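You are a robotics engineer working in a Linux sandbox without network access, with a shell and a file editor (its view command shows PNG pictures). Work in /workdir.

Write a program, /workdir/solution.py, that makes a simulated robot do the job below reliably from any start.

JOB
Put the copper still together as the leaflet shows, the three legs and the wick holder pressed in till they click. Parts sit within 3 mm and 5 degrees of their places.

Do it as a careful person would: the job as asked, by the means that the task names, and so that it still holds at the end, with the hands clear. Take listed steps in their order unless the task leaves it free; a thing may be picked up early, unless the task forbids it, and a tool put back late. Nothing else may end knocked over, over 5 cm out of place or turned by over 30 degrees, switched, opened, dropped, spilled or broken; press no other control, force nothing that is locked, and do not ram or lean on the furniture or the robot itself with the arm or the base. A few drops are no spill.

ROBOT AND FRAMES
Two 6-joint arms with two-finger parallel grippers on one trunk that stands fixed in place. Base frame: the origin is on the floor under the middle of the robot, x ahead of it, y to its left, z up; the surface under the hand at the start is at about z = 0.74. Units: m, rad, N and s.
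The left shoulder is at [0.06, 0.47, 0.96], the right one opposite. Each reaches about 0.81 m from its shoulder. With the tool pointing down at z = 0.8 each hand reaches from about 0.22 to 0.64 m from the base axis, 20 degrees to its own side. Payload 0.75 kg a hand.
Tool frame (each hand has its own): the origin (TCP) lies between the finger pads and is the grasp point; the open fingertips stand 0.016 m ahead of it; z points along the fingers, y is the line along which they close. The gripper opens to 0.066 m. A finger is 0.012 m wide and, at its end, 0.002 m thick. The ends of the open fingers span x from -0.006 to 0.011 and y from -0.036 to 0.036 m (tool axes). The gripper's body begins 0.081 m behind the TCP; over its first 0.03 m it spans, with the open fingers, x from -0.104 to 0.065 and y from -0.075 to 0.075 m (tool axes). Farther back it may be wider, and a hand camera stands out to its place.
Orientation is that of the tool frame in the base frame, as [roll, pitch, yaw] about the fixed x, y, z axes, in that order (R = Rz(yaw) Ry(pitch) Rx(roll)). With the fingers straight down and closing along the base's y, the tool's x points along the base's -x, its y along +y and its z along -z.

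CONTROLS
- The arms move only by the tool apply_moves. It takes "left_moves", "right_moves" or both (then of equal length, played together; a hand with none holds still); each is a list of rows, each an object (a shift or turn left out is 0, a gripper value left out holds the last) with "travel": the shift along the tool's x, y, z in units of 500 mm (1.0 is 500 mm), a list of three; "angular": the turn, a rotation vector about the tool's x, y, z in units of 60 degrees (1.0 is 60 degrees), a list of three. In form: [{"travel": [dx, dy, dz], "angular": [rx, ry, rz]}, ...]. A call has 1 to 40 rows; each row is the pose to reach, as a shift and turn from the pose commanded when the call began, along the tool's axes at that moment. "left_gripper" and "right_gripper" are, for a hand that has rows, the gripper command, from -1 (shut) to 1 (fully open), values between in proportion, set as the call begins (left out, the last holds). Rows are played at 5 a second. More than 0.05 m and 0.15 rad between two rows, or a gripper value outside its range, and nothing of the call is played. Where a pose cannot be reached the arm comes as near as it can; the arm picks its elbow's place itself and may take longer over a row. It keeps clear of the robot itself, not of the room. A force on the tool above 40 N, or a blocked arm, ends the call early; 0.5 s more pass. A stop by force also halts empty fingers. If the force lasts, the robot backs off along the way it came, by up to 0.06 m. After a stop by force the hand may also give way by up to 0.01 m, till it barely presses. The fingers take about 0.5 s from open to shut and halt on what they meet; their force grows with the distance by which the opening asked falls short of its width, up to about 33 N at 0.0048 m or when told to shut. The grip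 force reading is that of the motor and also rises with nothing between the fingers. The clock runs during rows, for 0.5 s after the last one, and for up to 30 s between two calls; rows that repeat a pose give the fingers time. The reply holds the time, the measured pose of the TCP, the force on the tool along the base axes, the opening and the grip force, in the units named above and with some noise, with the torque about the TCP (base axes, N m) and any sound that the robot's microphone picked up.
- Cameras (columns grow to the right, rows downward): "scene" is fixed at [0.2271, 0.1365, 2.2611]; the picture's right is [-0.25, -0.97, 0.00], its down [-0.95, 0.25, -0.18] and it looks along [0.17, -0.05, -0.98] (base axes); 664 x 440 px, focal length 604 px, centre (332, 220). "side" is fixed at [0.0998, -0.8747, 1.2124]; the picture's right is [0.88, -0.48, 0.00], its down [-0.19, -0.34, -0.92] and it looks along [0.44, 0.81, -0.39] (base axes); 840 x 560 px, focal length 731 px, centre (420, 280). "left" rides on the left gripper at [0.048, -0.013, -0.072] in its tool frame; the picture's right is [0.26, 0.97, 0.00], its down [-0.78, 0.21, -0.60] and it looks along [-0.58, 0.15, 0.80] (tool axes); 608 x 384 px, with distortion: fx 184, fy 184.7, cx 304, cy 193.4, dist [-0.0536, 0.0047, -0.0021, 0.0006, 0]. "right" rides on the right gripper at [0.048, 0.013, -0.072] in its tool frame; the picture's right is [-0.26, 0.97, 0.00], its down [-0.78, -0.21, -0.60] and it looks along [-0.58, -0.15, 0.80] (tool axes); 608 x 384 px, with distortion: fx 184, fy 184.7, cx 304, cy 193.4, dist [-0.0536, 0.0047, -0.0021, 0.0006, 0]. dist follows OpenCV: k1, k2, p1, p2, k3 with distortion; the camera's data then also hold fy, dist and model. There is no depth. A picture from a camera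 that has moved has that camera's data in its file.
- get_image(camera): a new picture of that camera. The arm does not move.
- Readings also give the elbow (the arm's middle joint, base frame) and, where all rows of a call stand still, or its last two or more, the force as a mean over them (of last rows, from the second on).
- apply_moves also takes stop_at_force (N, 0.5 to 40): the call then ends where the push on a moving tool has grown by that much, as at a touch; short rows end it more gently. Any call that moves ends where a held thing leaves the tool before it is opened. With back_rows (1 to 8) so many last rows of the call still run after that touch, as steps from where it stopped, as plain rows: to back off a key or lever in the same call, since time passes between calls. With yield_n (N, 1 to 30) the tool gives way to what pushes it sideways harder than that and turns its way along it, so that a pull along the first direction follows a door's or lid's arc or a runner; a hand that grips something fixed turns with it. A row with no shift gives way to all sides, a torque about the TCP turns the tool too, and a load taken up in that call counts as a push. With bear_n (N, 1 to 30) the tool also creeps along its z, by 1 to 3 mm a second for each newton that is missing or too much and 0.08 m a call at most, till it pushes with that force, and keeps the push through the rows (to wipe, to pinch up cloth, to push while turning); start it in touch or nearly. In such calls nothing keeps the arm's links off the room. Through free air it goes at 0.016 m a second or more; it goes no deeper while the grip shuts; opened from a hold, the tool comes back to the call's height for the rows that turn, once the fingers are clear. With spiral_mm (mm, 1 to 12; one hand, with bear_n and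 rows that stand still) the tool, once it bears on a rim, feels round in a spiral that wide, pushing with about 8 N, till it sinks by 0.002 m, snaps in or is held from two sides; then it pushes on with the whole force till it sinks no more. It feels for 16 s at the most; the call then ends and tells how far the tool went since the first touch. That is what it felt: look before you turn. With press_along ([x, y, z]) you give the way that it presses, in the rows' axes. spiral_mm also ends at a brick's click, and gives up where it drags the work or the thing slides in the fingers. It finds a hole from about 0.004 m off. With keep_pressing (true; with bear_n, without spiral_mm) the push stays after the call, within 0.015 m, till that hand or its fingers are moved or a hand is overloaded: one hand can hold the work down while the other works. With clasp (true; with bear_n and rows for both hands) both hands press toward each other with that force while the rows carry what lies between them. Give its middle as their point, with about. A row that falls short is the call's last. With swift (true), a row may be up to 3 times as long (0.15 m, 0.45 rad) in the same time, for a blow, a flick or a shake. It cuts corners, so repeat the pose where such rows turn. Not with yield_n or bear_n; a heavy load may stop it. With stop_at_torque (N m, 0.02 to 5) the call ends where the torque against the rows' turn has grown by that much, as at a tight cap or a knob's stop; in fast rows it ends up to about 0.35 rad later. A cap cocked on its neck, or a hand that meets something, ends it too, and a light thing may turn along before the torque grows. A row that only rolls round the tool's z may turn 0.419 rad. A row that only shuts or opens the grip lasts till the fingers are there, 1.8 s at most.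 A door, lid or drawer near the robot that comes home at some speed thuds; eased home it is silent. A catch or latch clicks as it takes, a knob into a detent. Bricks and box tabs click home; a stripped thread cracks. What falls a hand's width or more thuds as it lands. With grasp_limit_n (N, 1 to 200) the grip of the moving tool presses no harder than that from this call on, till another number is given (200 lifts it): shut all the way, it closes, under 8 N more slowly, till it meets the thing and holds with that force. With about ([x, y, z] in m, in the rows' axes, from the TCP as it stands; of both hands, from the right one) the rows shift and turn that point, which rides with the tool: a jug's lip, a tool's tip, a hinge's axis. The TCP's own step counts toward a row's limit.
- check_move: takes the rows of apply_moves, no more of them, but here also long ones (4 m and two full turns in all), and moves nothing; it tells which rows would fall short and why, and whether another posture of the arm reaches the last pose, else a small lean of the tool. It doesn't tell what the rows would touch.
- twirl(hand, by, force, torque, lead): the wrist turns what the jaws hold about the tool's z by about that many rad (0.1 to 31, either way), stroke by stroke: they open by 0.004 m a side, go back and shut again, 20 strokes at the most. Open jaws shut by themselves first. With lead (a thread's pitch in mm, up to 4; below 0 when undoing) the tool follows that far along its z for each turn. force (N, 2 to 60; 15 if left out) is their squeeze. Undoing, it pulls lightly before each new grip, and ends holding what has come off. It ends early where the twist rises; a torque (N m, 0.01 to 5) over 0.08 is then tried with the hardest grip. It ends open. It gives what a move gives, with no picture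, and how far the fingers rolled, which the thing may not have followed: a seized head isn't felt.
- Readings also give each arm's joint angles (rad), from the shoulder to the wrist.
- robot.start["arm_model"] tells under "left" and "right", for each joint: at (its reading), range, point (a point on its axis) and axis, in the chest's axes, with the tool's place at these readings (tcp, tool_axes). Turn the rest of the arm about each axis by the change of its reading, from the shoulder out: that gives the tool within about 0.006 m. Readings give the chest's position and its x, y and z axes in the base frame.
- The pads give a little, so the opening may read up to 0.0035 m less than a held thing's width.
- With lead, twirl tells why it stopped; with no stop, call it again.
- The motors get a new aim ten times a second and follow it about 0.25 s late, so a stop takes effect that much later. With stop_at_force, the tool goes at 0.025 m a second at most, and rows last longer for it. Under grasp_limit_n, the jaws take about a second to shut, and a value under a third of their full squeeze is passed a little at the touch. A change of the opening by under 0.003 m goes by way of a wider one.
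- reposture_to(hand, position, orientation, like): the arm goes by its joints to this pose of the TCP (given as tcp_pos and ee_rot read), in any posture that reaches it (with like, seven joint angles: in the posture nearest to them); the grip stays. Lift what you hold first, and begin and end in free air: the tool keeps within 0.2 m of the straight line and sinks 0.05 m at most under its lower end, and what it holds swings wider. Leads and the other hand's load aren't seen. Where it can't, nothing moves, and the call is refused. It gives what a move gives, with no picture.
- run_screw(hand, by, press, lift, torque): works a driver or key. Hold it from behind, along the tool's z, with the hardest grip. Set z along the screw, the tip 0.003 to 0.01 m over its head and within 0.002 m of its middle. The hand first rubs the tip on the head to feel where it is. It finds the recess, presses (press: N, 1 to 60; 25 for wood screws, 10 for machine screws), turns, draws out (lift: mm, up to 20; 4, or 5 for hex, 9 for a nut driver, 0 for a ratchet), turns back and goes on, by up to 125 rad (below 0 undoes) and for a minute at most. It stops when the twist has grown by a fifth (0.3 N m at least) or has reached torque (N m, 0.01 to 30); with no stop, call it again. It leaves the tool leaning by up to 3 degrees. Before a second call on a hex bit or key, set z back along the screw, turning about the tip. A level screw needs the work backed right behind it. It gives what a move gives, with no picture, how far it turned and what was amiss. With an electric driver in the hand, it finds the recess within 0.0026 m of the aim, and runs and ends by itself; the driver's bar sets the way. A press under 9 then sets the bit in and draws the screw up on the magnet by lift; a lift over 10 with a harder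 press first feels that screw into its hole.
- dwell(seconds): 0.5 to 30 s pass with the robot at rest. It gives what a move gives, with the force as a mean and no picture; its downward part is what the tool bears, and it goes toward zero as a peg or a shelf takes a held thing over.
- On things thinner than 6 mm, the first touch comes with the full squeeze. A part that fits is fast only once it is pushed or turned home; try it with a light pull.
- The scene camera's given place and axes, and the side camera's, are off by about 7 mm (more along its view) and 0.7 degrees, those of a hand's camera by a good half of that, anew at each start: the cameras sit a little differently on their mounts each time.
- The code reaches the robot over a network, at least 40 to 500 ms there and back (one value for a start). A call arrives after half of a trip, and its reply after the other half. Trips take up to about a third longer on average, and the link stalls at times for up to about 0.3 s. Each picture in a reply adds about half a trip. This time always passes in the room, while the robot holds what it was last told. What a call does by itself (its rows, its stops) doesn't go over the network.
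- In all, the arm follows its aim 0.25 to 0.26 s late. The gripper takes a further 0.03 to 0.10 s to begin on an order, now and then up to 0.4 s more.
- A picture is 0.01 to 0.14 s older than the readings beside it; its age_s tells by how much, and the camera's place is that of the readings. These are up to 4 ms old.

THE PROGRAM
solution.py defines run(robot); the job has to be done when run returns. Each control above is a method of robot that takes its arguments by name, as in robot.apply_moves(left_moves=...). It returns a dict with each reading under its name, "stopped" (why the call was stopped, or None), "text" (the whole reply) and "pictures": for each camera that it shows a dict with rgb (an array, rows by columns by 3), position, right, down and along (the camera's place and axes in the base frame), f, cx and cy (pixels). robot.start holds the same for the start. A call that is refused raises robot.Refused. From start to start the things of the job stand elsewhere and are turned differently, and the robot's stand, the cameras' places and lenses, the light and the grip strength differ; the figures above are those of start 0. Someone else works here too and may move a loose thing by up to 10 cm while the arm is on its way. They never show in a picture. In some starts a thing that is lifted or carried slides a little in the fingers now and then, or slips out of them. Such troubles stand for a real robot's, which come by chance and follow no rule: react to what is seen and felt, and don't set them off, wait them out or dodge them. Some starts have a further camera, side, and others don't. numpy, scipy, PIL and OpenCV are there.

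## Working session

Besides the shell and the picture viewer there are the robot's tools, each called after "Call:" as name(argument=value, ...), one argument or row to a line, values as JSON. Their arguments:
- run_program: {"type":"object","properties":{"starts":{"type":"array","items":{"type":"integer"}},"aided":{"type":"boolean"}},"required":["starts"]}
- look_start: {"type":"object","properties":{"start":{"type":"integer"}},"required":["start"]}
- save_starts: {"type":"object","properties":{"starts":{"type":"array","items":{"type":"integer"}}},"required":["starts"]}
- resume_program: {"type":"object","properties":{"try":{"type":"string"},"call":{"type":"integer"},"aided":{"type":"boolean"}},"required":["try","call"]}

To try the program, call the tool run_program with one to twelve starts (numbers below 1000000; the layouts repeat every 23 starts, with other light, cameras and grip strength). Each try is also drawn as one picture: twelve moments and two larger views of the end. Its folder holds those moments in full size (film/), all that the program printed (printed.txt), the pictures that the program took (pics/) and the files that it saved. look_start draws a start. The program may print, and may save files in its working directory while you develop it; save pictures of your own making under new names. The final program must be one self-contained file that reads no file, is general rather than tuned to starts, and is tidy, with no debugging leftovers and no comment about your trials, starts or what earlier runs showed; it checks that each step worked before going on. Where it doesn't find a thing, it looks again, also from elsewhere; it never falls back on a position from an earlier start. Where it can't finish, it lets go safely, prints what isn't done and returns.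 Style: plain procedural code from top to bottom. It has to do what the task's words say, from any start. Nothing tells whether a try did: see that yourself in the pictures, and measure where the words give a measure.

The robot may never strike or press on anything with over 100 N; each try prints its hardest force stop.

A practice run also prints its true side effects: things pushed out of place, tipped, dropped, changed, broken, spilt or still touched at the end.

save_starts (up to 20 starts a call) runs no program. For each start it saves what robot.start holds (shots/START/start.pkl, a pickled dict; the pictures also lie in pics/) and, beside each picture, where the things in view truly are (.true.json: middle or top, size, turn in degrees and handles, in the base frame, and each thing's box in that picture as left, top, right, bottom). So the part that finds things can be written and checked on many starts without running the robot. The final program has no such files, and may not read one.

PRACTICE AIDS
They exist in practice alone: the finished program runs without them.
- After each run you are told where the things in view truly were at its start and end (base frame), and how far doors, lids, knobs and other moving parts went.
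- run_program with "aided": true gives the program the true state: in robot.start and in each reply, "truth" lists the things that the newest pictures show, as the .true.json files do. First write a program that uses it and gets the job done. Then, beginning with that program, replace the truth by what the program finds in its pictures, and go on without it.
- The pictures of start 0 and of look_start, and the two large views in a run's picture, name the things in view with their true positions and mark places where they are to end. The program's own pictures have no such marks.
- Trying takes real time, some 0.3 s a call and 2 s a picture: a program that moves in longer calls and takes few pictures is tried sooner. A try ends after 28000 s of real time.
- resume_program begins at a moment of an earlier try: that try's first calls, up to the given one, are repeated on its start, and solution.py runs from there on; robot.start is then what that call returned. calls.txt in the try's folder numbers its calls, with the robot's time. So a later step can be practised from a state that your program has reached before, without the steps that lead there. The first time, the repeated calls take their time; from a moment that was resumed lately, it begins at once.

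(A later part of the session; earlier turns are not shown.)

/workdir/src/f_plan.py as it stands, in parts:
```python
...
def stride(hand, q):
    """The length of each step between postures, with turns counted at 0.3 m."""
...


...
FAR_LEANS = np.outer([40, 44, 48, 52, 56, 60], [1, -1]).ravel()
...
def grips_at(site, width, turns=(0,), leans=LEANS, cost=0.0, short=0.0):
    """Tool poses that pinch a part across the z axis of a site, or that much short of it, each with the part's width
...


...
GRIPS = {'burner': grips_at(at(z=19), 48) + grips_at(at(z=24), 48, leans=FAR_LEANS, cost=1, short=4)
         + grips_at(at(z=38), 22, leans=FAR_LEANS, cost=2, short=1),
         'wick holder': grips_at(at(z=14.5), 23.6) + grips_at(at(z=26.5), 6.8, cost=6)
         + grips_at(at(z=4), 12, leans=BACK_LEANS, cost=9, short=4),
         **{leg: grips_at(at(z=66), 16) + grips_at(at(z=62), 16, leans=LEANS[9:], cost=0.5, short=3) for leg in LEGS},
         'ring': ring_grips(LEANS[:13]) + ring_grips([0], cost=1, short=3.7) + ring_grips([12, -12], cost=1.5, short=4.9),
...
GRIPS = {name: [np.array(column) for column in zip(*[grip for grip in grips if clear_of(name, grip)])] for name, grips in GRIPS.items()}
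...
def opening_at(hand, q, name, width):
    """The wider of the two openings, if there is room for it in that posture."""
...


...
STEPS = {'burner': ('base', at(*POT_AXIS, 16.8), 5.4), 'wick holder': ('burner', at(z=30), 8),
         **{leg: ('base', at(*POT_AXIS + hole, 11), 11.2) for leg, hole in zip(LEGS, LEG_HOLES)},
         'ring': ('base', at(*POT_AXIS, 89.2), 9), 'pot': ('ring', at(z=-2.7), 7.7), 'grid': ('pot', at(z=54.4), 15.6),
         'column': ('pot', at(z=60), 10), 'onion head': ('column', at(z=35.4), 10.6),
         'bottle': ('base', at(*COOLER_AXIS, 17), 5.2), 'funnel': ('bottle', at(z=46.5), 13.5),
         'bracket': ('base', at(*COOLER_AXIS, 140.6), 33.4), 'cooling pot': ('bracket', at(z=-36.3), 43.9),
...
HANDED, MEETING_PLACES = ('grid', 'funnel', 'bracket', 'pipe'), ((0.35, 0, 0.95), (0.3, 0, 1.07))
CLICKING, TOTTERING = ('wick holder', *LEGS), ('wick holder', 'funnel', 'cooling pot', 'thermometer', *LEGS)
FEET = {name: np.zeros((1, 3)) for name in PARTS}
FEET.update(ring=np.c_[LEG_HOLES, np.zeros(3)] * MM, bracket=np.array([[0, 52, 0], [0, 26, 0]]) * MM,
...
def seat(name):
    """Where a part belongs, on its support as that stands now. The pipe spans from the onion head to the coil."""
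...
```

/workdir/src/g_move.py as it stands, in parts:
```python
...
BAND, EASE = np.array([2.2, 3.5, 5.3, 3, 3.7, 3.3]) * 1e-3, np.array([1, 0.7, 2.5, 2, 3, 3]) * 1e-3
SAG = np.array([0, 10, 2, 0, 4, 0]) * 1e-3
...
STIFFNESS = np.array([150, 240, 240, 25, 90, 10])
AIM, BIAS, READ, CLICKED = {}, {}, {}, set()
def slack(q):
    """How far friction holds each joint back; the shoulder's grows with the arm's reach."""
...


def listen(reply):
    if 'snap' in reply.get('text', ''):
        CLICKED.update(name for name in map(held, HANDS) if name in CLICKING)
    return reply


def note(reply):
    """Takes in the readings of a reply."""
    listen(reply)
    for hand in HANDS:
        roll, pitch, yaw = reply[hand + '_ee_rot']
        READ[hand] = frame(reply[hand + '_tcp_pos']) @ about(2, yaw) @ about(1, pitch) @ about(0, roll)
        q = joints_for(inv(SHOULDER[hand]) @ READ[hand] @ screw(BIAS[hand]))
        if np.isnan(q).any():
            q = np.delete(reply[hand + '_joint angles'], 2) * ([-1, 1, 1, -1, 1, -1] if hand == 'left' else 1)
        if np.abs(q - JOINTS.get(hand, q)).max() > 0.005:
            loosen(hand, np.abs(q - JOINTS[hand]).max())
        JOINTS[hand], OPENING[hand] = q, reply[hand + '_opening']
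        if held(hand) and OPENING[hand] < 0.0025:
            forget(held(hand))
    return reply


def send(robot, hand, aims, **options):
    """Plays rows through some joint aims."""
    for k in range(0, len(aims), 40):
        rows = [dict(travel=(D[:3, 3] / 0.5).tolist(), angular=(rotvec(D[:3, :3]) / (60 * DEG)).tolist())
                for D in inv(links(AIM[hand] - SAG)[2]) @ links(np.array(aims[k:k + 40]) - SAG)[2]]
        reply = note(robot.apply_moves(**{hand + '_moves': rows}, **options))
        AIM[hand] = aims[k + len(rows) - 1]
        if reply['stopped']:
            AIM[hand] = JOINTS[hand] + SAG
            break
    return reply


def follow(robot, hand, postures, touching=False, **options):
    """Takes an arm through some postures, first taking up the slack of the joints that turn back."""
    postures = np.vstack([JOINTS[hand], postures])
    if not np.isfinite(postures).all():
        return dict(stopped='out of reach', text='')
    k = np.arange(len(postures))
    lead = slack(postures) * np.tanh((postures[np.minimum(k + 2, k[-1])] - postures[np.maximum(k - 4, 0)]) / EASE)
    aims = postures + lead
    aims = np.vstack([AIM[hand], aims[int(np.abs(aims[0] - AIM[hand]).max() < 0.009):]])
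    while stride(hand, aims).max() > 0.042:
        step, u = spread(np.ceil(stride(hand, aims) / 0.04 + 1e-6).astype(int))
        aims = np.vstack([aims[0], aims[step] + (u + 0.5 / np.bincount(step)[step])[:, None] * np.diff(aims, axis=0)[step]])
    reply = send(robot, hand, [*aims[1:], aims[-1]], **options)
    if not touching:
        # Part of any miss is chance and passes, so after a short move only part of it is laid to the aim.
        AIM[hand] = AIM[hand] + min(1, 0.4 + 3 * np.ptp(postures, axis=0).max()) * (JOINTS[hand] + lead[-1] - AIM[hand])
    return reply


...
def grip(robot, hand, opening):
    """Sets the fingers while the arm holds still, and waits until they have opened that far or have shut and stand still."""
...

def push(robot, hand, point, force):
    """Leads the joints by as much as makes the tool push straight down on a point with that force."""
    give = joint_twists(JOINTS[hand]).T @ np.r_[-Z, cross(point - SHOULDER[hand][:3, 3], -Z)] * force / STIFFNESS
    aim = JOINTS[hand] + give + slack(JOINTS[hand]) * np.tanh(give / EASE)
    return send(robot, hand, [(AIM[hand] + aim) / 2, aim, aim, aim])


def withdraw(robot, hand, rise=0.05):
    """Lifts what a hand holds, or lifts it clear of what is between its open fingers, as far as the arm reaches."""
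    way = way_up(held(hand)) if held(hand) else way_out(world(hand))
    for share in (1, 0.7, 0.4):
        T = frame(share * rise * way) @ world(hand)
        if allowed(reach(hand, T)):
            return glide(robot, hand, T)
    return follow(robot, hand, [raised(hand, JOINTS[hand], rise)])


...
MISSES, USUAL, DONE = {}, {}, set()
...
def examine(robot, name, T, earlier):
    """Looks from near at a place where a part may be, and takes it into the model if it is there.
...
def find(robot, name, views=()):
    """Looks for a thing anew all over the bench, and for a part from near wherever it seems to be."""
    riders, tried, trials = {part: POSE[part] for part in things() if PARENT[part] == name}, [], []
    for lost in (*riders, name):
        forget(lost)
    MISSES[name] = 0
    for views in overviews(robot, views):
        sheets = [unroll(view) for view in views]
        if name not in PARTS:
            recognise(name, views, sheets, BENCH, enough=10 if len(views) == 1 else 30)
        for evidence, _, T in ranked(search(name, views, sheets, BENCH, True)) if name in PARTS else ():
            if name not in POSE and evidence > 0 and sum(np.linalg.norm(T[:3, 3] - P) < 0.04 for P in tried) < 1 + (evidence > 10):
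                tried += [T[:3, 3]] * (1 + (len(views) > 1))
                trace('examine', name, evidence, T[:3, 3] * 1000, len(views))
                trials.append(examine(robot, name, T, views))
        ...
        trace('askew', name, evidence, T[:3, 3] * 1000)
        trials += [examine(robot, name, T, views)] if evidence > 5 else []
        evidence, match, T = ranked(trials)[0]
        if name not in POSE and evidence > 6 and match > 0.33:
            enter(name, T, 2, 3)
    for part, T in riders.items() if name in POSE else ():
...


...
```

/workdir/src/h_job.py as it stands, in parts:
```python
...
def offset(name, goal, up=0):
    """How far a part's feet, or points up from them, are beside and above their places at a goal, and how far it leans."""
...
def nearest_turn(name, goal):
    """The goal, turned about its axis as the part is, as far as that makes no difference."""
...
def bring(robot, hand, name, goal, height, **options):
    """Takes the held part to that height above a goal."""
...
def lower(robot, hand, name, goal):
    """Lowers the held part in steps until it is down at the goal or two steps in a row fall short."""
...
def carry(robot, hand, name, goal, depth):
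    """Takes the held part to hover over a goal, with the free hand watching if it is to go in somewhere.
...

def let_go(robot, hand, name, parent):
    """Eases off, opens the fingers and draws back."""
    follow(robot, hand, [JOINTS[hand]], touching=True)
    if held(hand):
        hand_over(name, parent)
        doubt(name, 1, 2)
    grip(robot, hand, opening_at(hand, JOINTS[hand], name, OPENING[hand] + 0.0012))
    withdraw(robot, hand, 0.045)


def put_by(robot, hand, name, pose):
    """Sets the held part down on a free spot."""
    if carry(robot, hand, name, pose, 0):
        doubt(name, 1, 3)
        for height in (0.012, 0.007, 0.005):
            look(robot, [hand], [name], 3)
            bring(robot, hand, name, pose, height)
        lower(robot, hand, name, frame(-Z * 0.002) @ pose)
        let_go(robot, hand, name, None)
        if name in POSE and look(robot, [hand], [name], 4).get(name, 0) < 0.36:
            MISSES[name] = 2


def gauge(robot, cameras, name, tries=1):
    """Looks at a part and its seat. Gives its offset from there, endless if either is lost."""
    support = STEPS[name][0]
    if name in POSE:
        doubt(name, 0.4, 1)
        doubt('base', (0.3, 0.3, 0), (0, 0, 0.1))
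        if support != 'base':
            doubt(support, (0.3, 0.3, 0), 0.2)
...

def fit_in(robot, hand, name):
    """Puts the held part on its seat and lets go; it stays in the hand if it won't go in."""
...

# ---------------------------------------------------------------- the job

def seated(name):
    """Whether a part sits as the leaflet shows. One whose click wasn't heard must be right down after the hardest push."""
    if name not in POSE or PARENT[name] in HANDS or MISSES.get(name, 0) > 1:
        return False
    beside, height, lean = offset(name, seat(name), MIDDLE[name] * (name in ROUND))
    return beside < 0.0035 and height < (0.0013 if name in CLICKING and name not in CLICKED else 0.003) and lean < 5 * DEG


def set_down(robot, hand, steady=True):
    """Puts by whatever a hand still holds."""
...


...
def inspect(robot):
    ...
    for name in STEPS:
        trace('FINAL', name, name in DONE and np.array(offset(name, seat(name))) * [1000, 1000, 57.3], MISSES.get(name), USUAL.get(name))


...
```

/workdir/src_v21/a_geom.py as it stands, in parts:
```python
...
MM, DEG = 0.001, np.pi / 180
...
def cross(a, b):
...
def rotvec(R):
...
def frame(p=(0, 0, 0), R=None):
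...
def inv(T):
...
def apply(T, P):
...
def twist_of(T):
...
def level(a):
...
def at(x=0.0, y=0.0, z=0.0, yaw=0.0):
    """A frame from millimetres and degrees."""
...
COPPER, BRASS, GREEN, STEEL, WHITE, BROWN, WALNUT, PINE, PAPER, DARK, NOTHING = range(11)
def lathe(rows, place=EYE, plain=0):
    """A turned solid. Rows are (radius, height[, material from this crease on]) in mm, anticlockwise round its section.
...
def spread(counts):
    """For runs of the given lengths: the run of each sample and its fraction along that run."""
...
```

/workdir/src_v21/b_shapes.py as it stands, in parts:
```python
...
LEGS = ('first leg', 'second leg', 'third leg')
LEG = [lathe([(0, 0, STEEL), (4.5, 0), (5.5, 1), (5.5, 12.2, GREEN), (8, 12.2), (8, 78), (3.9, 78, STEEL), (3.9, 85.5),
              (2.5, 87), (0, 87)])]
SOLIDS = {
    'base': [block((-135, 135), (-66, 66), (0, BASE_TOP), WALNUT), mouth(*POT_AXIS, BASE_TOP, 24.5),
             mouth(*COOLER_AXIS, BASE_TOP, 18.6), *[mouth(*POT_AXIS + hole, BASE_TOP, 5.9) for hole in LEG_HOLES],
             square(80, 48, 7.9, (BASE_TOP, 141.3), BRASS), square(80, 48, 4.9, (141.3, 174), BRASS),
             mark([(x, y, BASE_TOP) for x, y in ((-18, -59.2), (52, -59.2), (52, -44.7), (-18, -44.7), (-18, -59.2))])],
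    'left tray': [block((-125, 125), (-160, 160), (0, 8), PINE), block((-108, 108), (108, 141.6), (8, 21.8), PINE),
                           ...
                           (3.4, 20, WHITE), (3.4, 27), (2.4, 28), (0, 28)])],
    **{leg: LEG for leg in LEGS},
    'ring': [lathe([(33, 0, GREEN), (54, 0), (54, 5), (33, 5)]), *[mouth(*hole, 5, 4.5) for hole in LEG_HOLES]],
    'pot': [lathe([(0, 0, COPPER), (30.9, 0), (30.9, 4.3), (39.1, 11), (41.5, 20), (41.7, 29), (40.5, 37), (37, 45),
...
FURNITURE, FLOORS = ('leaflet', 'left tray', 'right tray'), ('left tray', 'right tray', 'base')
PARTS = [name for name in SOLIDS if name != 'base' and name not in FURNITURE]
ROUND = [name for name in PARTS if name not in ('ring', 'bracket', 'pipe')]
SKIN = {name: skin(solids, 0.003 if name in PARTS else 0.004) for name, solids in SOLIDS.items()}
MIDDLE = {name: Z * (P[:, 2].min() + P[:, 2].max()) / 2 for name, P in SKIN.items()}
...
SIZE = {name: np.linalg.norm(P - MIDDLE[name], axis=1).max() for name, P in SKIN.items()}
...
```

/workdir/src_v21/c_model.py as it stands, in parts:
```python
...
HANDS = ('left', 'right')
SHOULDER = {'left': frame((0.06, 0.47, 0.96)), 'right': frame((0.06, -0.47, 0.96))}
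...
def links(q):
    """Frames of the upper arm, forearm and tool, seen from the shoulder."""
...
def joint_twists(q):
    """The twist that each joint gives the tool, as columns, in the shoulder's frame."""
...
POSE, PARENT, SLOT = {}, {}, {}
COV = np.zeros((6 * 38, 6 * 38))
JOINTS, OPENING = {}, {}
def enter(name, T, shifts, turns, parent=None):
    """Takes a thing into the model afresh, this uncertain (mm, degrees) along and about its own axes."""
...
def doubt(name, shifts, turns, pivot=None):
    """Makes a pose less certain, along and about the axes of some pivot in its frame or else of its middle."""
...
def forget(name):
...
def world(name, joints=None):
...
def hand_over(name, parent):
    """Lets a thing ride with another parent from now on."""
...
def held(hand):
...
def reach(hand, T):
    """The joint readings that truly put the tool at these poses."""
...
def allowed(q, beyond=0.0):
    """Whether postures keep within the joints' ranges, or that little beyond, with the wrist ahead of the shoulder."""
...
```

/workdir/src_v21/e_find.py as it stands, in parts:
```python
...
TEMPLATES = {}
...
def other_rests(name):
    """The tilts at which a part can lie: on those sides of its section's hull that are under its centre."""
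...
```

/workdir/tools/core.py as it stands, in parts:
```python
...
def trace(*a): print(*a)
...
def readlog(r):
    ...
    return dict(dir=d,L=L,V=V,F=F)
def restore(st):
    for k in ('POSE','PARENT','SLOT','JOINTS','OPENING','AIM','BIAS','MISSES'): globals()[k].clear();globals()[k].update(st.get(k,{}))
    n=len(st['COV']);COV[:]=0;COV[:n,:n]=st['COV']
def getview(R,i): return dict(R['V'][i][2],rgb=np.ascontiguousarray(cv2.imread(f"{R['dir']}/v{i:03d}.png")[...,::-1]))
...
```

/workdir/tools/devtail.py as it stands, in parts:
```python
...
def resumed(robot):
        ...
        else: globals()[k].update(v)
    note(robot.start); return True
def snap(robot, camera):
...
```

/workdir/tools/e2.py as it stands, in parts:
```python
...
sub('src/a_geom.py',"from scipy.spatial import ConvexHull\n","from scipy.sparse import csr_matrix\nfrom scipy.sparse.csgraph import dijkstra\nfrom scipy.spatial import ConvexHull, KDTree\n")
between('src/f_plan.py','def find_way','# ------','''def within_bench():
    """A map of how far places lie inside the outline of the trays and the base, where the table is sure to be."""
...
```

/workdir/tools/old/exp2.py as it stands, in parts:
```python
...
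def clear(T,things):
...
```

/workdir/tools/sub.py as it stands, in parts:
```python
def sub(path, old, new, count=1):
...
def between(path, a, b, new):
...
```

View /workdir/v/a.png

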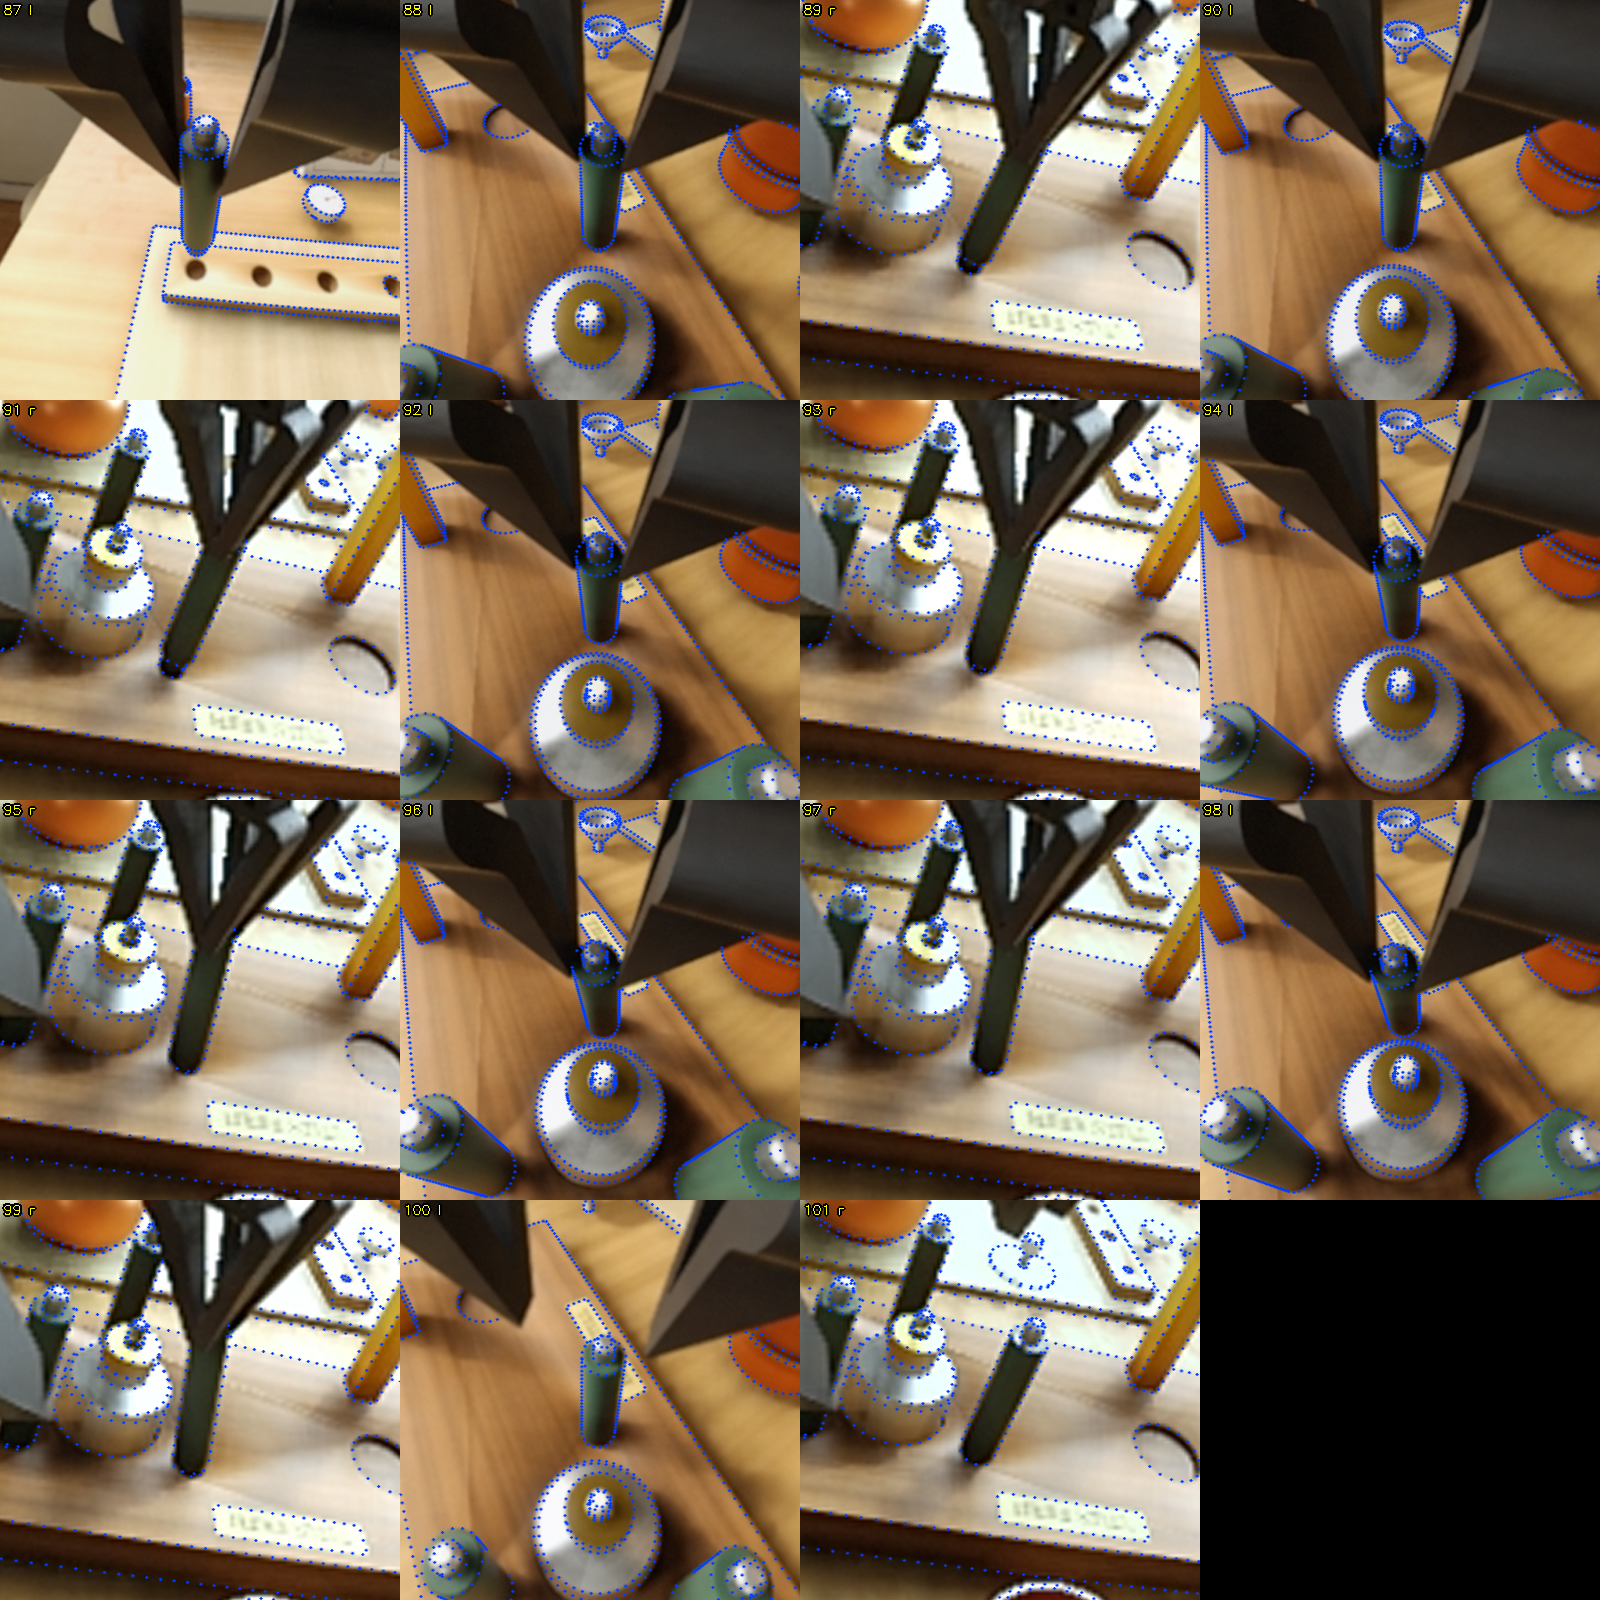

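```bash
cd /workdir/tools; export OPENBLAS_NUM_THREADS=1; python3 w7.py 024_start113 192 226 left; cat > w8.py <<'EOF'
from core import *
R=readlog(sys.argv[1])
for r in R['L']:
    if r[0]=='follow' and r[1]==int(sys.argv[2]):
        print(r[2],'from',(r[3]*1000).round(),'lead',(r[4]*1000).round());
        for q in r[5]: print((q*1000).round(),(apply(SHOULDER[r[2]],links(q)[2][:3,3])*1000).round())
        print('got',(r[6]*1000).round(),(apply(SHOULDER[r[2]],links(r[6])[2][:3,3])*1000).round())
EOF
python3 w8.py 024_start113 203
```

```text
193 [-250.  468. 1538.  -45.  972.  -42.] true lead [ -4. -11.   8.  18.  -6. -13.] believed before [  2. -18.   1.  -1.   1.   1.]
195 [-258.  508. 1586.  -17.  889.  -81.] true lead [-4. 11.  2. 13. -1. -6.] believed before [ 1. -4.  8.  4. -6.  2.]
197 [-258.  549. 1601.  -22.  831.  -67.] true lead [ 3. 11.  3. 10. -1. -5.] believed before [-2. 19.  3.  3. -2.  1.]
199 [-257.  550. 1601.  -23.  832.  -66.] true lead [ 2. 10.  3. 11. -2. -6.] believed before None
200 [-257.  550. 1601.  -23.  832.  -66.] true lead [ 1. 10.  3. 11. -2. -7.] believed before None
201 [-255.  470. 1561.  -26.  964.  -63.] true lead [ -2. -28. -16.  13.   4.  -7.] believed before [ 2. 18.  4. -1. -4.  1.]
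203 [-1006.   836.   969.    12.  1207.  -209.] true lead [-0. -7.  4. -0. -1.  4.] believed before [  0. -19.  -8.   0.   5.   2.]
207 [-1009.   804.  1027.    19.  1159.  -213.] true lead [ -1. -35.  13.   1. -15.   1.] believed before [-2. 24. -9.  2. -1. -4.]
208 [-1011.   802.  1034.    22.  1154.  -211.] true lead [ 2.  7. -3. -4. -5.  3.] believed before [ -3.  -6.   6.   4. -18.  -6.]
211 [-1012.   802.  1052.    21.  1158.  -207.] true lead [ 4.  7.  5. -2.  2.  6.] believed before None
214 [-1013.   800.  1063.    21.  1162.  -199.] true lead [ 3. 19. 18. -3.  5.  1.] believed before None
217 [-1013.   795.  1074.    21.  1164.  -198.] true lead [ 3. 28. 25. -3.  8.  8.] believed before None
220 [-1013.   789.  1089.    19.  1161.  -192.] true lead [ 3. 40. 28. -3. 14.  3.] believed before None
223 [-1013.   788.  1089.    18.  1165.  -187.] true lead [  3. -29.   7.   0.  -0.   2.] believed before [ 0. 72. 16. -2. 13. -4.]
224 [-1014.   787.  1091.    19.  1160.  -188.] true lead [  4. -28.   6.  -0.   4.   4.] believed before None
225 [-1013.   725.  1032.    18.  1283.  -182.] true lead [ -3. -35. -11.  -4.   2.   7.] believed before [ 1.  2. -2.  1.  1. -4.]
left from [-255.  471. 1559.  -28.  963.  -62.] lead [  0. -19.  -8.   0.   5.   2.]
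[-324.  460. 1577.  -24.  957.  -80.] [517. 312. 870.]
[-388.  479. 1544.  -21.  972.  -97.] [512. 281. 870.]
[-437.  544. 1430.  -19. 1021. -109.] [522. 251. 870.]
[-500.  553. 1415.  -16. 1028. -123.] [510. 221. 870.]
[-563.  566. 1392.  -13. 1039. -136.] [497. 192. 870.]
[-617.  571. 1348.  -12. 1079. -146.] [485. 166. 880.]
[-666.  573. 1290.  -10. 1135. -153.] [474. 142. 896.]
[-719.  582. 1297.   -8. 1120. -167.] [457. 121. 889.]
[-764.  559. 1392.   -3. 1049. -187.] [432. 112. 874.]
[-817.  585. 1357.   -1. 1059. -197.] [418.  89. 871.]
[-867.  626. 1284.   -1. 1092. -201.] [406.  62. 871.]
[-914.  673. 1199.   -0. 1130. -202.] [394.  36. 871.]
[-927.  769. 1020.   -3. 1213. -184.] [403.  12. 871.]
[-945.  843.  889.   -5. 1270. -173.] [404.  -7. 869.]
[-971.  827.  933.   -3. 1243. -184.] [389. -12. 865.]
[-992.  815.  966.   -2. 1222. -193.] [377. -16. 862.]
[-1004.   808.   986.    -1.  1209.  -198.] [370. -18. 860.]
got [-1006.   839.   964.    10.  1208.  -208.] [373. -20. 849.]
```

```bash
cd /workdir; cp -r src src_v22; cat tools/sub.py; cat > tools/e1.py <<'EOF'
from sub import *
sub('src/b_shapes.py', """    **{leg: LEG for leg in LEGS},
""", """    'burner with wick': [lathe([(0, 0, STEEL), (23, 0), (24, 1), (24, 26), (22, 28.4, STEEL), (11, 32.2), (11, 38.2, BRASS),
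                                (11.8, 38.2), (11.8, 47), (4, 47), (4, 50), (3.4, 50, WHITE), (3.4, 57), (2.4, 58), (0, 58)])],
    **{leg: LEG for leg in LEGS},
""")
sub('src/b_shapes.py', "if name != 'base' and name not in FURNITURE]", "if name not in ('base', 'burner with wick', *FURNITURE)]")
sub('src/f_plan.py', """         **{leg: grips_at(at(z=66), 16)""", """         'burner with wick': grips_at(at(z=19), 48) + grips_at(at(z=24), 48, leans=FAR_LEANS, cost=1, short=4)
         + grips_at(at(z=44.5), 23.6, cost=2),
         **{leg: grips_at(at(z=66), 16)""")
sub('src/f_plan.py', """CLICKING, TOTTERING = ('wick holder', *LEGS), ('wick holder', 'funnel', 'cooling pot', 'thermometer', *LEGS)
""", """CLICKING = {'wick holder': 0.005, **dict.fromkeys(LEGS, 0.003)}  # and from how high they are pressed in
TOTTERING = ('wick holder', 'funnel', 'cooling pot', 'thermometer', *LEGS)
""")
between('src/g_move.py', "def listen(reply):", "def note(reply):", '''def listen(reply):
    """Notes that a held part has clicked in, or has come out of its click again."""
    sounds = reply.get('text', '').partition('heard:')[2]
    for name in set(map(held, HANDS)) & set(CLICKING):
        if sounds.rfind('snap') > sounds.rfind('pop'):
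            CLICKED.add(name)
        elif 'pop' in sounds:
            CLICKED.discard(name)
    return reply


''')
sub('src/g_move.py', """    k = np.arange(len(postures))
    lead = slack(postures) * np.tanh((postures[np.minimum(k + 2, k[-1])] - postures[np.maximum(k - 4, 0)]) / EASE)
""", """    trend = [np.zeros(6)]
    for change in np.diff(postures, axis=0):
        trend.append(np.clip(trend[-1] + change / EASE, -2.5, 2.5))
    lead = slack(postures) * np.tanh(trend[2:] + trend[-1:] * 2)
""")
between('src/g_move.py', "def push(robot", "def withdraw", '''def push(robot, hand, posture, point, force):
    """Leads the joints beyond a posture by as much as makes the tool push straight down on a point with that force."""
    posture = posture if allowed(posture, 0.02) else JOINTS[hand]
    aim = posture + joint_twists(posture).T @ np.r_[-Z, cross(point - SHOULDER[hand][:3, 3], -Z)] * force / STIFFNESS
    aim += slack(posture) * np.tanh((aim - JOINTS[hand]) / EASE)
    return send(robot, hand, [AIM[hand] + share * (aim - AIM[hand]) for share in (0.35, 0.7, 1, 1, 1)])


''')
sub('src/g_move.py', """        trials += [examine(robot, name, T, views)] if evidence > 5 else []
""", """        trials += [examine(robot, name, T, views)] if evidence > 5 else []
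        if name not in POSE and STEPS[name][0] in DONE | {'base'} and 'base' in POSE:
            examine(robot, name, seat(name), [])
""")
between('src/h_job.py', "def let_go(robot", "def put_by", '''def let_go(robot, hand, name, parent):
    """Eases off, opens the fingers and draws back. A clicked part keeps a light push, so that it isn't pulled loose."""
    if held(hand) and name in CLICKED:
        push(robot, hand, JOINTS[hand], world(name)[:3, 3], 1)
    else:
        follow(robot, hand, [JOINTS[hand]], touching=True)
    if held(hand):
        hand_over(name, parent)
        doubt(name, 1, 2)
    grip(robot, hand, opening_at(hand, JOINTS[hand], name, OPENING[hand] + 0.0012))
    withdraw(robot, hand, 0.045)
    if name in CLICKED:
        fasten(name)


def fasten(name):
    """Takes a clicked leg to be right in its hole. A clicked wick holder becomes one body with the burner, which is
    then checked anew."""
    if name in LEGS:
        enter(name, STEPS[name][1], 0.5, 1, 'base')
        return
    for table in (SOLIDS, SKIN, MIDDLE, SIZE, GRIPS):
        table['burner'] = table['burner with wick']
    TEMPLATES.clear()
    forget(name)
    DONE.add(name)
    DONE.discard('burner')


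''')
between('src/h_job.py', "def fit_in(robot", "# ---------------------------------------------------------------- the job", '''def press(robot, hand, name, cameras):
    """Pushes a part that isn't down yet. One that is to click is pushed ever harder, and kept upright over its seat.
    Gives its offset from there."""
    beside, height, lean = gauge(robot, cameras, name)
    for force in (6, 10, 14, 18) if name in CLICKING else (5,) if height > 0.0015 else ():
        entered = name in CLICKING and height < (STEPS[name][2] - 1) * MM
        if beside < (0.005 if entered else 0.002) and name not in CLICKED:
            part = frame(Z * height) @ nearest_turn(name, seat(name)) if entered else world(name)
            reply = push(robot, hand, reach(hand, part @ inv(POSE[name])), part[:3, 3], force)
            trace('push', force, reply[hand + '_wrist_force'], (AIM[hand] - JOINTS[hand]) * 1000)
            beside, height, lean = gauge(robot, cameras, name)
    return beside, height, lean


def fit_in(robot, hand, name):
    """Puts the held part on its seat and lets go; it stays in the hand if it won't go in."""
    depth = STEPS[name][2] * MM
    cameras = carry(robot, hand, name, seat(name), depth)
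    if not cameras:
        return
    doubt(name, 1, 3)
    beside, height, _ = gauge(robot, cameras, name, 4)
    for attempt in range(6):
        for near in np.array([1.1, 1.2, 1.5, 1.8]) * MM:
            if beside == np.inf or beside < near and height < depth + 0.013 or height < depth - 0.003:
                break
            bring(robot, hand, name, seat(name), max(depth + 0.005, height - 0.012))
            beside, height, _ = gauge(robot, cameras, name)
        if beside == np.inf:
            break
        lower(robot, hand, name, frame(Z * CLICKING.get(name, 0) + level(attempt * 2.4) * MM * (attempt > 1)) @ seat(name))
        beside, height, _ = press(robot, hand, name, cameras)
        # A click may go unheard. A leg is then drawn out and pressed in anew, but the wick holder would lift the burner.
        if name in CLICKING and height < 0.0015 and (attempt > 1 or name not in LEGS):
            CLICKED.add(name)
        if name in CLICKED or name not in CLICKING and height < (0.0015 if attempt < 2 else 0.003 if attempt < 4 else depth - 0.004):
            let_go(robot, hand, name, 'base')
            name = 'burner' if name in DONE else name
            beside, height, lean = gauge(robot, cameras, name, 4)
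            trace('PLACED', name, beside * 1000, height * 1000, lean / DEG, name in POSE and twist_of(inv(world('base')) @ world(name))[:3] * 1000, name in POSE and twist_of(inv(world(STEPS[name][0])) @ world(name))[:3] * 1000)
            return
        if beside < np.inf:
            bring(robot, hand, name, seat(name), height + 0.002 if height < depth - 0.005 and name not in LEGS else depth + 0.004)
            beside, height, _ = gauge(robot, cameras, name)
    if held(hand):
        withdraw(robot, hand, max(0.01, depth + 0.02 - offset(name, seat(name))[1]))


''')
between('src/h_job.py', "def seated(name):", "def set_down", '''def seated(name):
    """Whether a part sits as the leaflet shows, and has clicked if it is to."""
    if name not in POSE or PARENT[name] in HANDS or MISSES.get(name, 0) > 1 or name in CLICKING and name not in CLICKED:
        return False
    beside, height, lean = offset(name, seat(name), MIDDLE[name] * (name in ROUND))
    return beside < 0.0035 and height < 0.003 and lean < 5 * DEG


''')
sub('src/h_job.py', "trace('FINAL', name, name in DONE and np.array", "trace('FINAL', name, name in DONE and name in POSE and np.array")
EOF
cd tools && cd .. && python3 - <<'EOF'
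import sys; sys.path.insert(0,'tools'); exec(open('tools/e1.py').read())
EOF
tools/build.sh; cat tools/build.sh; cat tools/res.py
```

```text
def sub(path, old, new, count=1):
    path='/workdir/'+path; s=open(path).read(); assert old in s, (path, old); open(path,'w').write(s.replace(old,new,count))
def between(path, a, b, new):
    path='/workdir/'+path; s=open(path).read(); i=s.index(a); j=s.index(b,i+1) if b else len(s); open(path,'w').write(s[:i]+new+s[j:])
2228 solution.py
#!/bin/bash
# build.sh [final] : concatenates src/[a-h]_*.py into solution.py (dev build adds tools/devtail.py and an optional extra file)
cd /workdir
if [ "$1" = final ]; then cat src/[a-h]_*.py | grep -v '^ *trace(' > solution.py
else (echo "import os; os.environ['OPENBLAS_NUM_THREADS']='1'"; cat src/[a-h]_*.py $1 tools/devtail.py) > solution.py; fi
python3 -m py_compile solution.py && wc -l solution.py
# res.py RUN [index]: lists step boundaries, or writes resume.pkl for one
from core import *
R=readlog(sys.argv[1]);S=[l for l in R['L'] if l[0]=='step']
if len(sys.argv)<3: print([(i,l[1],l[2]) for i,l in enumerate(S)])
else: l=S[int(sys.argv[2])];pickle.dump((l[3],l[1]),open('/workdir/resume.pkl','wb'));print(R['dir'],'call',l[1],l[2],l[5])
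```

```bash
cd /workdir; cat > tools/e2.py <<'EOF'
from sub import *
between('src/g_move.py', "def send(robot", "def follow(", '''def send(robot, hand, aims, **options):
    """Plays rows through some joint aims, with more rows between those that are far apart."""
    aims = np.vstack([AIM[hand], aims])
    while stride(hand, aims).max() > 0.042:
        step, u = spread(np.ceil(stride(hand, aims) / 0.04 + 1e-6).astype(int))
        aims = np.vstack([aims[0], aims[step] + (u + 0.5 / np.bincount(step)[step])[:, None] * np.diff(aims, axis=0)[step]])
    for k in range(1, len(aims), 40):
        rows = [dict(travel=(D[:3, 3] / 0.5).tolist(), angular=(rotvec(D[:3, :3]) / (60 * DEG)).tolist())
                for D in inv(links(AIM[hand] - SAG)[2]) @ links(aims[k:k + 40] - SAG)[2]]
        try:
            reply = note(robot.apply_moves(**{hand + '_moves': rows}, **options))
        except robot.Refused:
            return dict(stopped='refused')
        AIM[hand] = aims[k + len(rows) - 1]
        if reply['stopped']:
            AIM[hand] = JOINTS[hand] + SAG
            break
    return reply


''')
between('src/g_move.py', "    aims = np.vstack([AIM[hand], aims[int(", "    if not touching:", """    reply = send(robot, hand, [*aims[int(np.abs(aims[0] - AIM[hand]).max() < 0.009):], aims[-1]], **options)
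""")
sub('src/g_move.py', "[AIM[hand] + share * (aim - AIM[hand]) for share in (0.35, 0.7, 1, 1, 1)]", "[(AIM[hand] + aim) / 2, aim, aim, aim]")
sub('tools/devtail.py', "    note(robot.start); return True", "    if 'wick holder' in DONE and 'wick holder' not in POSE:\n        for table in (SOLIDS, SKIN, MIDDLE, SIZE, GRIPS): table['burner'] = table['burner with wick']\n    note(robot.start); return True")
sub('tools/core.py', "    n=len(st['COV']);COV[:]=0", "    for t,o in zip((SOLIDS,SKIN,MIDDLE,SIZE,GRIPS),PLAIN): t['burner']=t['burner with wick'] if 'wick holder' in st.get('DONE',()) and 'wick holder' not in POSE else o\n    n=len(st['COV']);COV[:]=0")
sub('tools/core.py', "def restore(st):", "PLAIN=[t['burner'] for t in (SOLIDS,SKIN,MIDDLE,SIZE,GRIPS)]\ndef restore(st):")
EOF
cd tools; python3 e2.py; cd ..; tools/build.sh; sed -n '/^def follow/,/^def glide/p' src/g_move.py; sed -n 1,58p src/a_geom.py; cd tools; OPENBLAS_NUM_THREADS=1 python3 -c "
from core import *
print([len(GRIPS[n][0]) for n in ('burner','burner with wick')], other_rests('burner'), SIZE['burner with wick'], MIDDLE['burner with wick'])
for t in (SOLIDS,SKIN,MIDDLE,SIZE,GRIPS): t['burner']=t['burner with wick']
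print(other_rests('burner'))"
```

```text
2233 solution.py
def follow(robot, hand, postures, touching=False, **options):
    """Takes an arm through some postures, first taking up the slack of the joints that turn back."""
    postures = np.vstack([JOINTS[hand], postures])
    if not np.isfinite(postures).all():
        return dict(stopped='out of reach', text='')
    trend = [np.zeros(6)]
    for change in np.diff(postures, axis=0):
        trend.append(np.clip(trend[-1] + change / EASE, -2.5, 2.5))
    lead = slack(postures) * np.tanh(trend[2:] + trend[-1:] * 2)
    aims = postures + lead
    reply = send(robot, hand, [*aims[int(np.abs(aims[0] - AIM[hand]).max() < 0.009):], aims[-1]], **options)
    if not touching:
        # Part of any miss is chance and passes, so after a short move only part of it is laid to the aim.
        AIM[hand] = AIM[hand] + min(1, 0.4 + 3 * np.ptp(postures, axis=0).max()) * (JOINTS[hand] + lead[-1] - AIM[hand])
    return reply


def glide(robot, hand, T, step=0.008, **options):
import cv2
import numpy as np
from scipy.linalg import block_diag
from scipy.ndimage import gaussian_filter
from scipy.sparse import csr_matrix
from scipy.sparse.csgraph import dijkstra
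from scipy.spatial import ConvexHull, KDTree

MM, DEG = 0.001, np.pi / 180
TABLE = 0.74
EYE = np.eye(4)
X, Y, Z = np.eye(3)


# ---------------------------------------------------------------- poses

def unit(v):
    return v / (np.linalg.norm(v, axis=-1, keepdims=True) + 1e-12)


def cross(a, b):
    return np.stack([a[..., 1] * b[..., 2] - a[..., 2] * b[..., 1], a[..., 2] * b[..., 0] - a[..., 0] * b[..., 2],
                     a[..., 0] * b[..., 1] - a[..., 1] * b[..., 0]], -1)


def rot(w):
    return cv2.Rodrigues(np.asarray(w, float))[0]


def rotvec(R):
    w = np.array([R[2, 1] - R[1, 2], R[0, 2] - R[2, 0], R[1, 0] - R[0, 1]]) / 2
    return w if R.trace() > 2.9999 else cv2.Rodrigues(np.ascontiguousarray(R))[0][:, 0]


def frame(p=(0, 0, 0), R=None):
    T = np.eye(4)
    T[:3, 3] = p
    if R is not None:
        T[:3, :3] = R
    return T


def inv(T):
    return frame(-T[:3, :3].T @ T[:3, 3], T[:3, :3].T)


def apply(T, P):
    if T.ndim == 2 or np.ndim(P) == 1:
        return np.asarray(P) @ T[..., :3, :3].swapaxes(-1, -2) + T[..., :3, 3]
    return P @ T[..., :3, :3].swapaxes(-1, -2) + T[..., None, :3, 3]


def turn_about(point, w):
    R = rot(w)
    return frame(point - R @ point, R)


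def screw(twist):
[50, 66] [np.float64(1.5707963267948966), np.float64(2.4240513130486487), np.float64(3.141592653589793)] 0.037013511046643494 [0.   0.   0.03]
[np.float64(1.5707963267948966), np.float64(2.0970924724129345)]
```

```bash
cd /workdir; ls; wc -l src/*; cat tools/build.sh; ls runs | tail -12
```

```text
__pycache__
cams.pkl
cams_006_start2.pkl
cams_006_start24.pkl
cams_008_start27.pkl
cams_009_start34.pkl
cams_009_start6.pkl
cams_009_start8.pkl
par.json
par0.json
pics
poses.pkl
runs
shots
solution.py
src
src_v15
src_v18
src_v19
src_v20
src_v21
src_v22
start0
tools
v
   294 src/a_geom.py
   105 src/b_shapes.py
   159 src/c_model.py
   196 src/d_fit.py
   268 src/e_find.py
   453 src/f_plan.py
   380 src/g_move.py
   325 src/h_job.py
  2180 total
#!/bin/bash
# build.sh [final] : concatenates src/[a-h]_*.py into solution.py (dev build adds tools/devtail.py and an optional extra file)
cd /workdir
if [ "$1" = final ]; then cat src/[a-h]_*.py | grep -v '^ *trace(' > solution.py
else (echo "import os; os.environ['OPENBLAS_NUM_THREADS']='1'"; cat src/[a-h]_*.py $1 tools/devtail.py) > solution.py; fi
python3 -m py_compile solution.py && wc -l solution.py
023_start105
023_start106
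023_start107
023_start108
024_start109
024_start110
024_start111
024_start112
024_start113
024_start114
024_start122
024_start127
```

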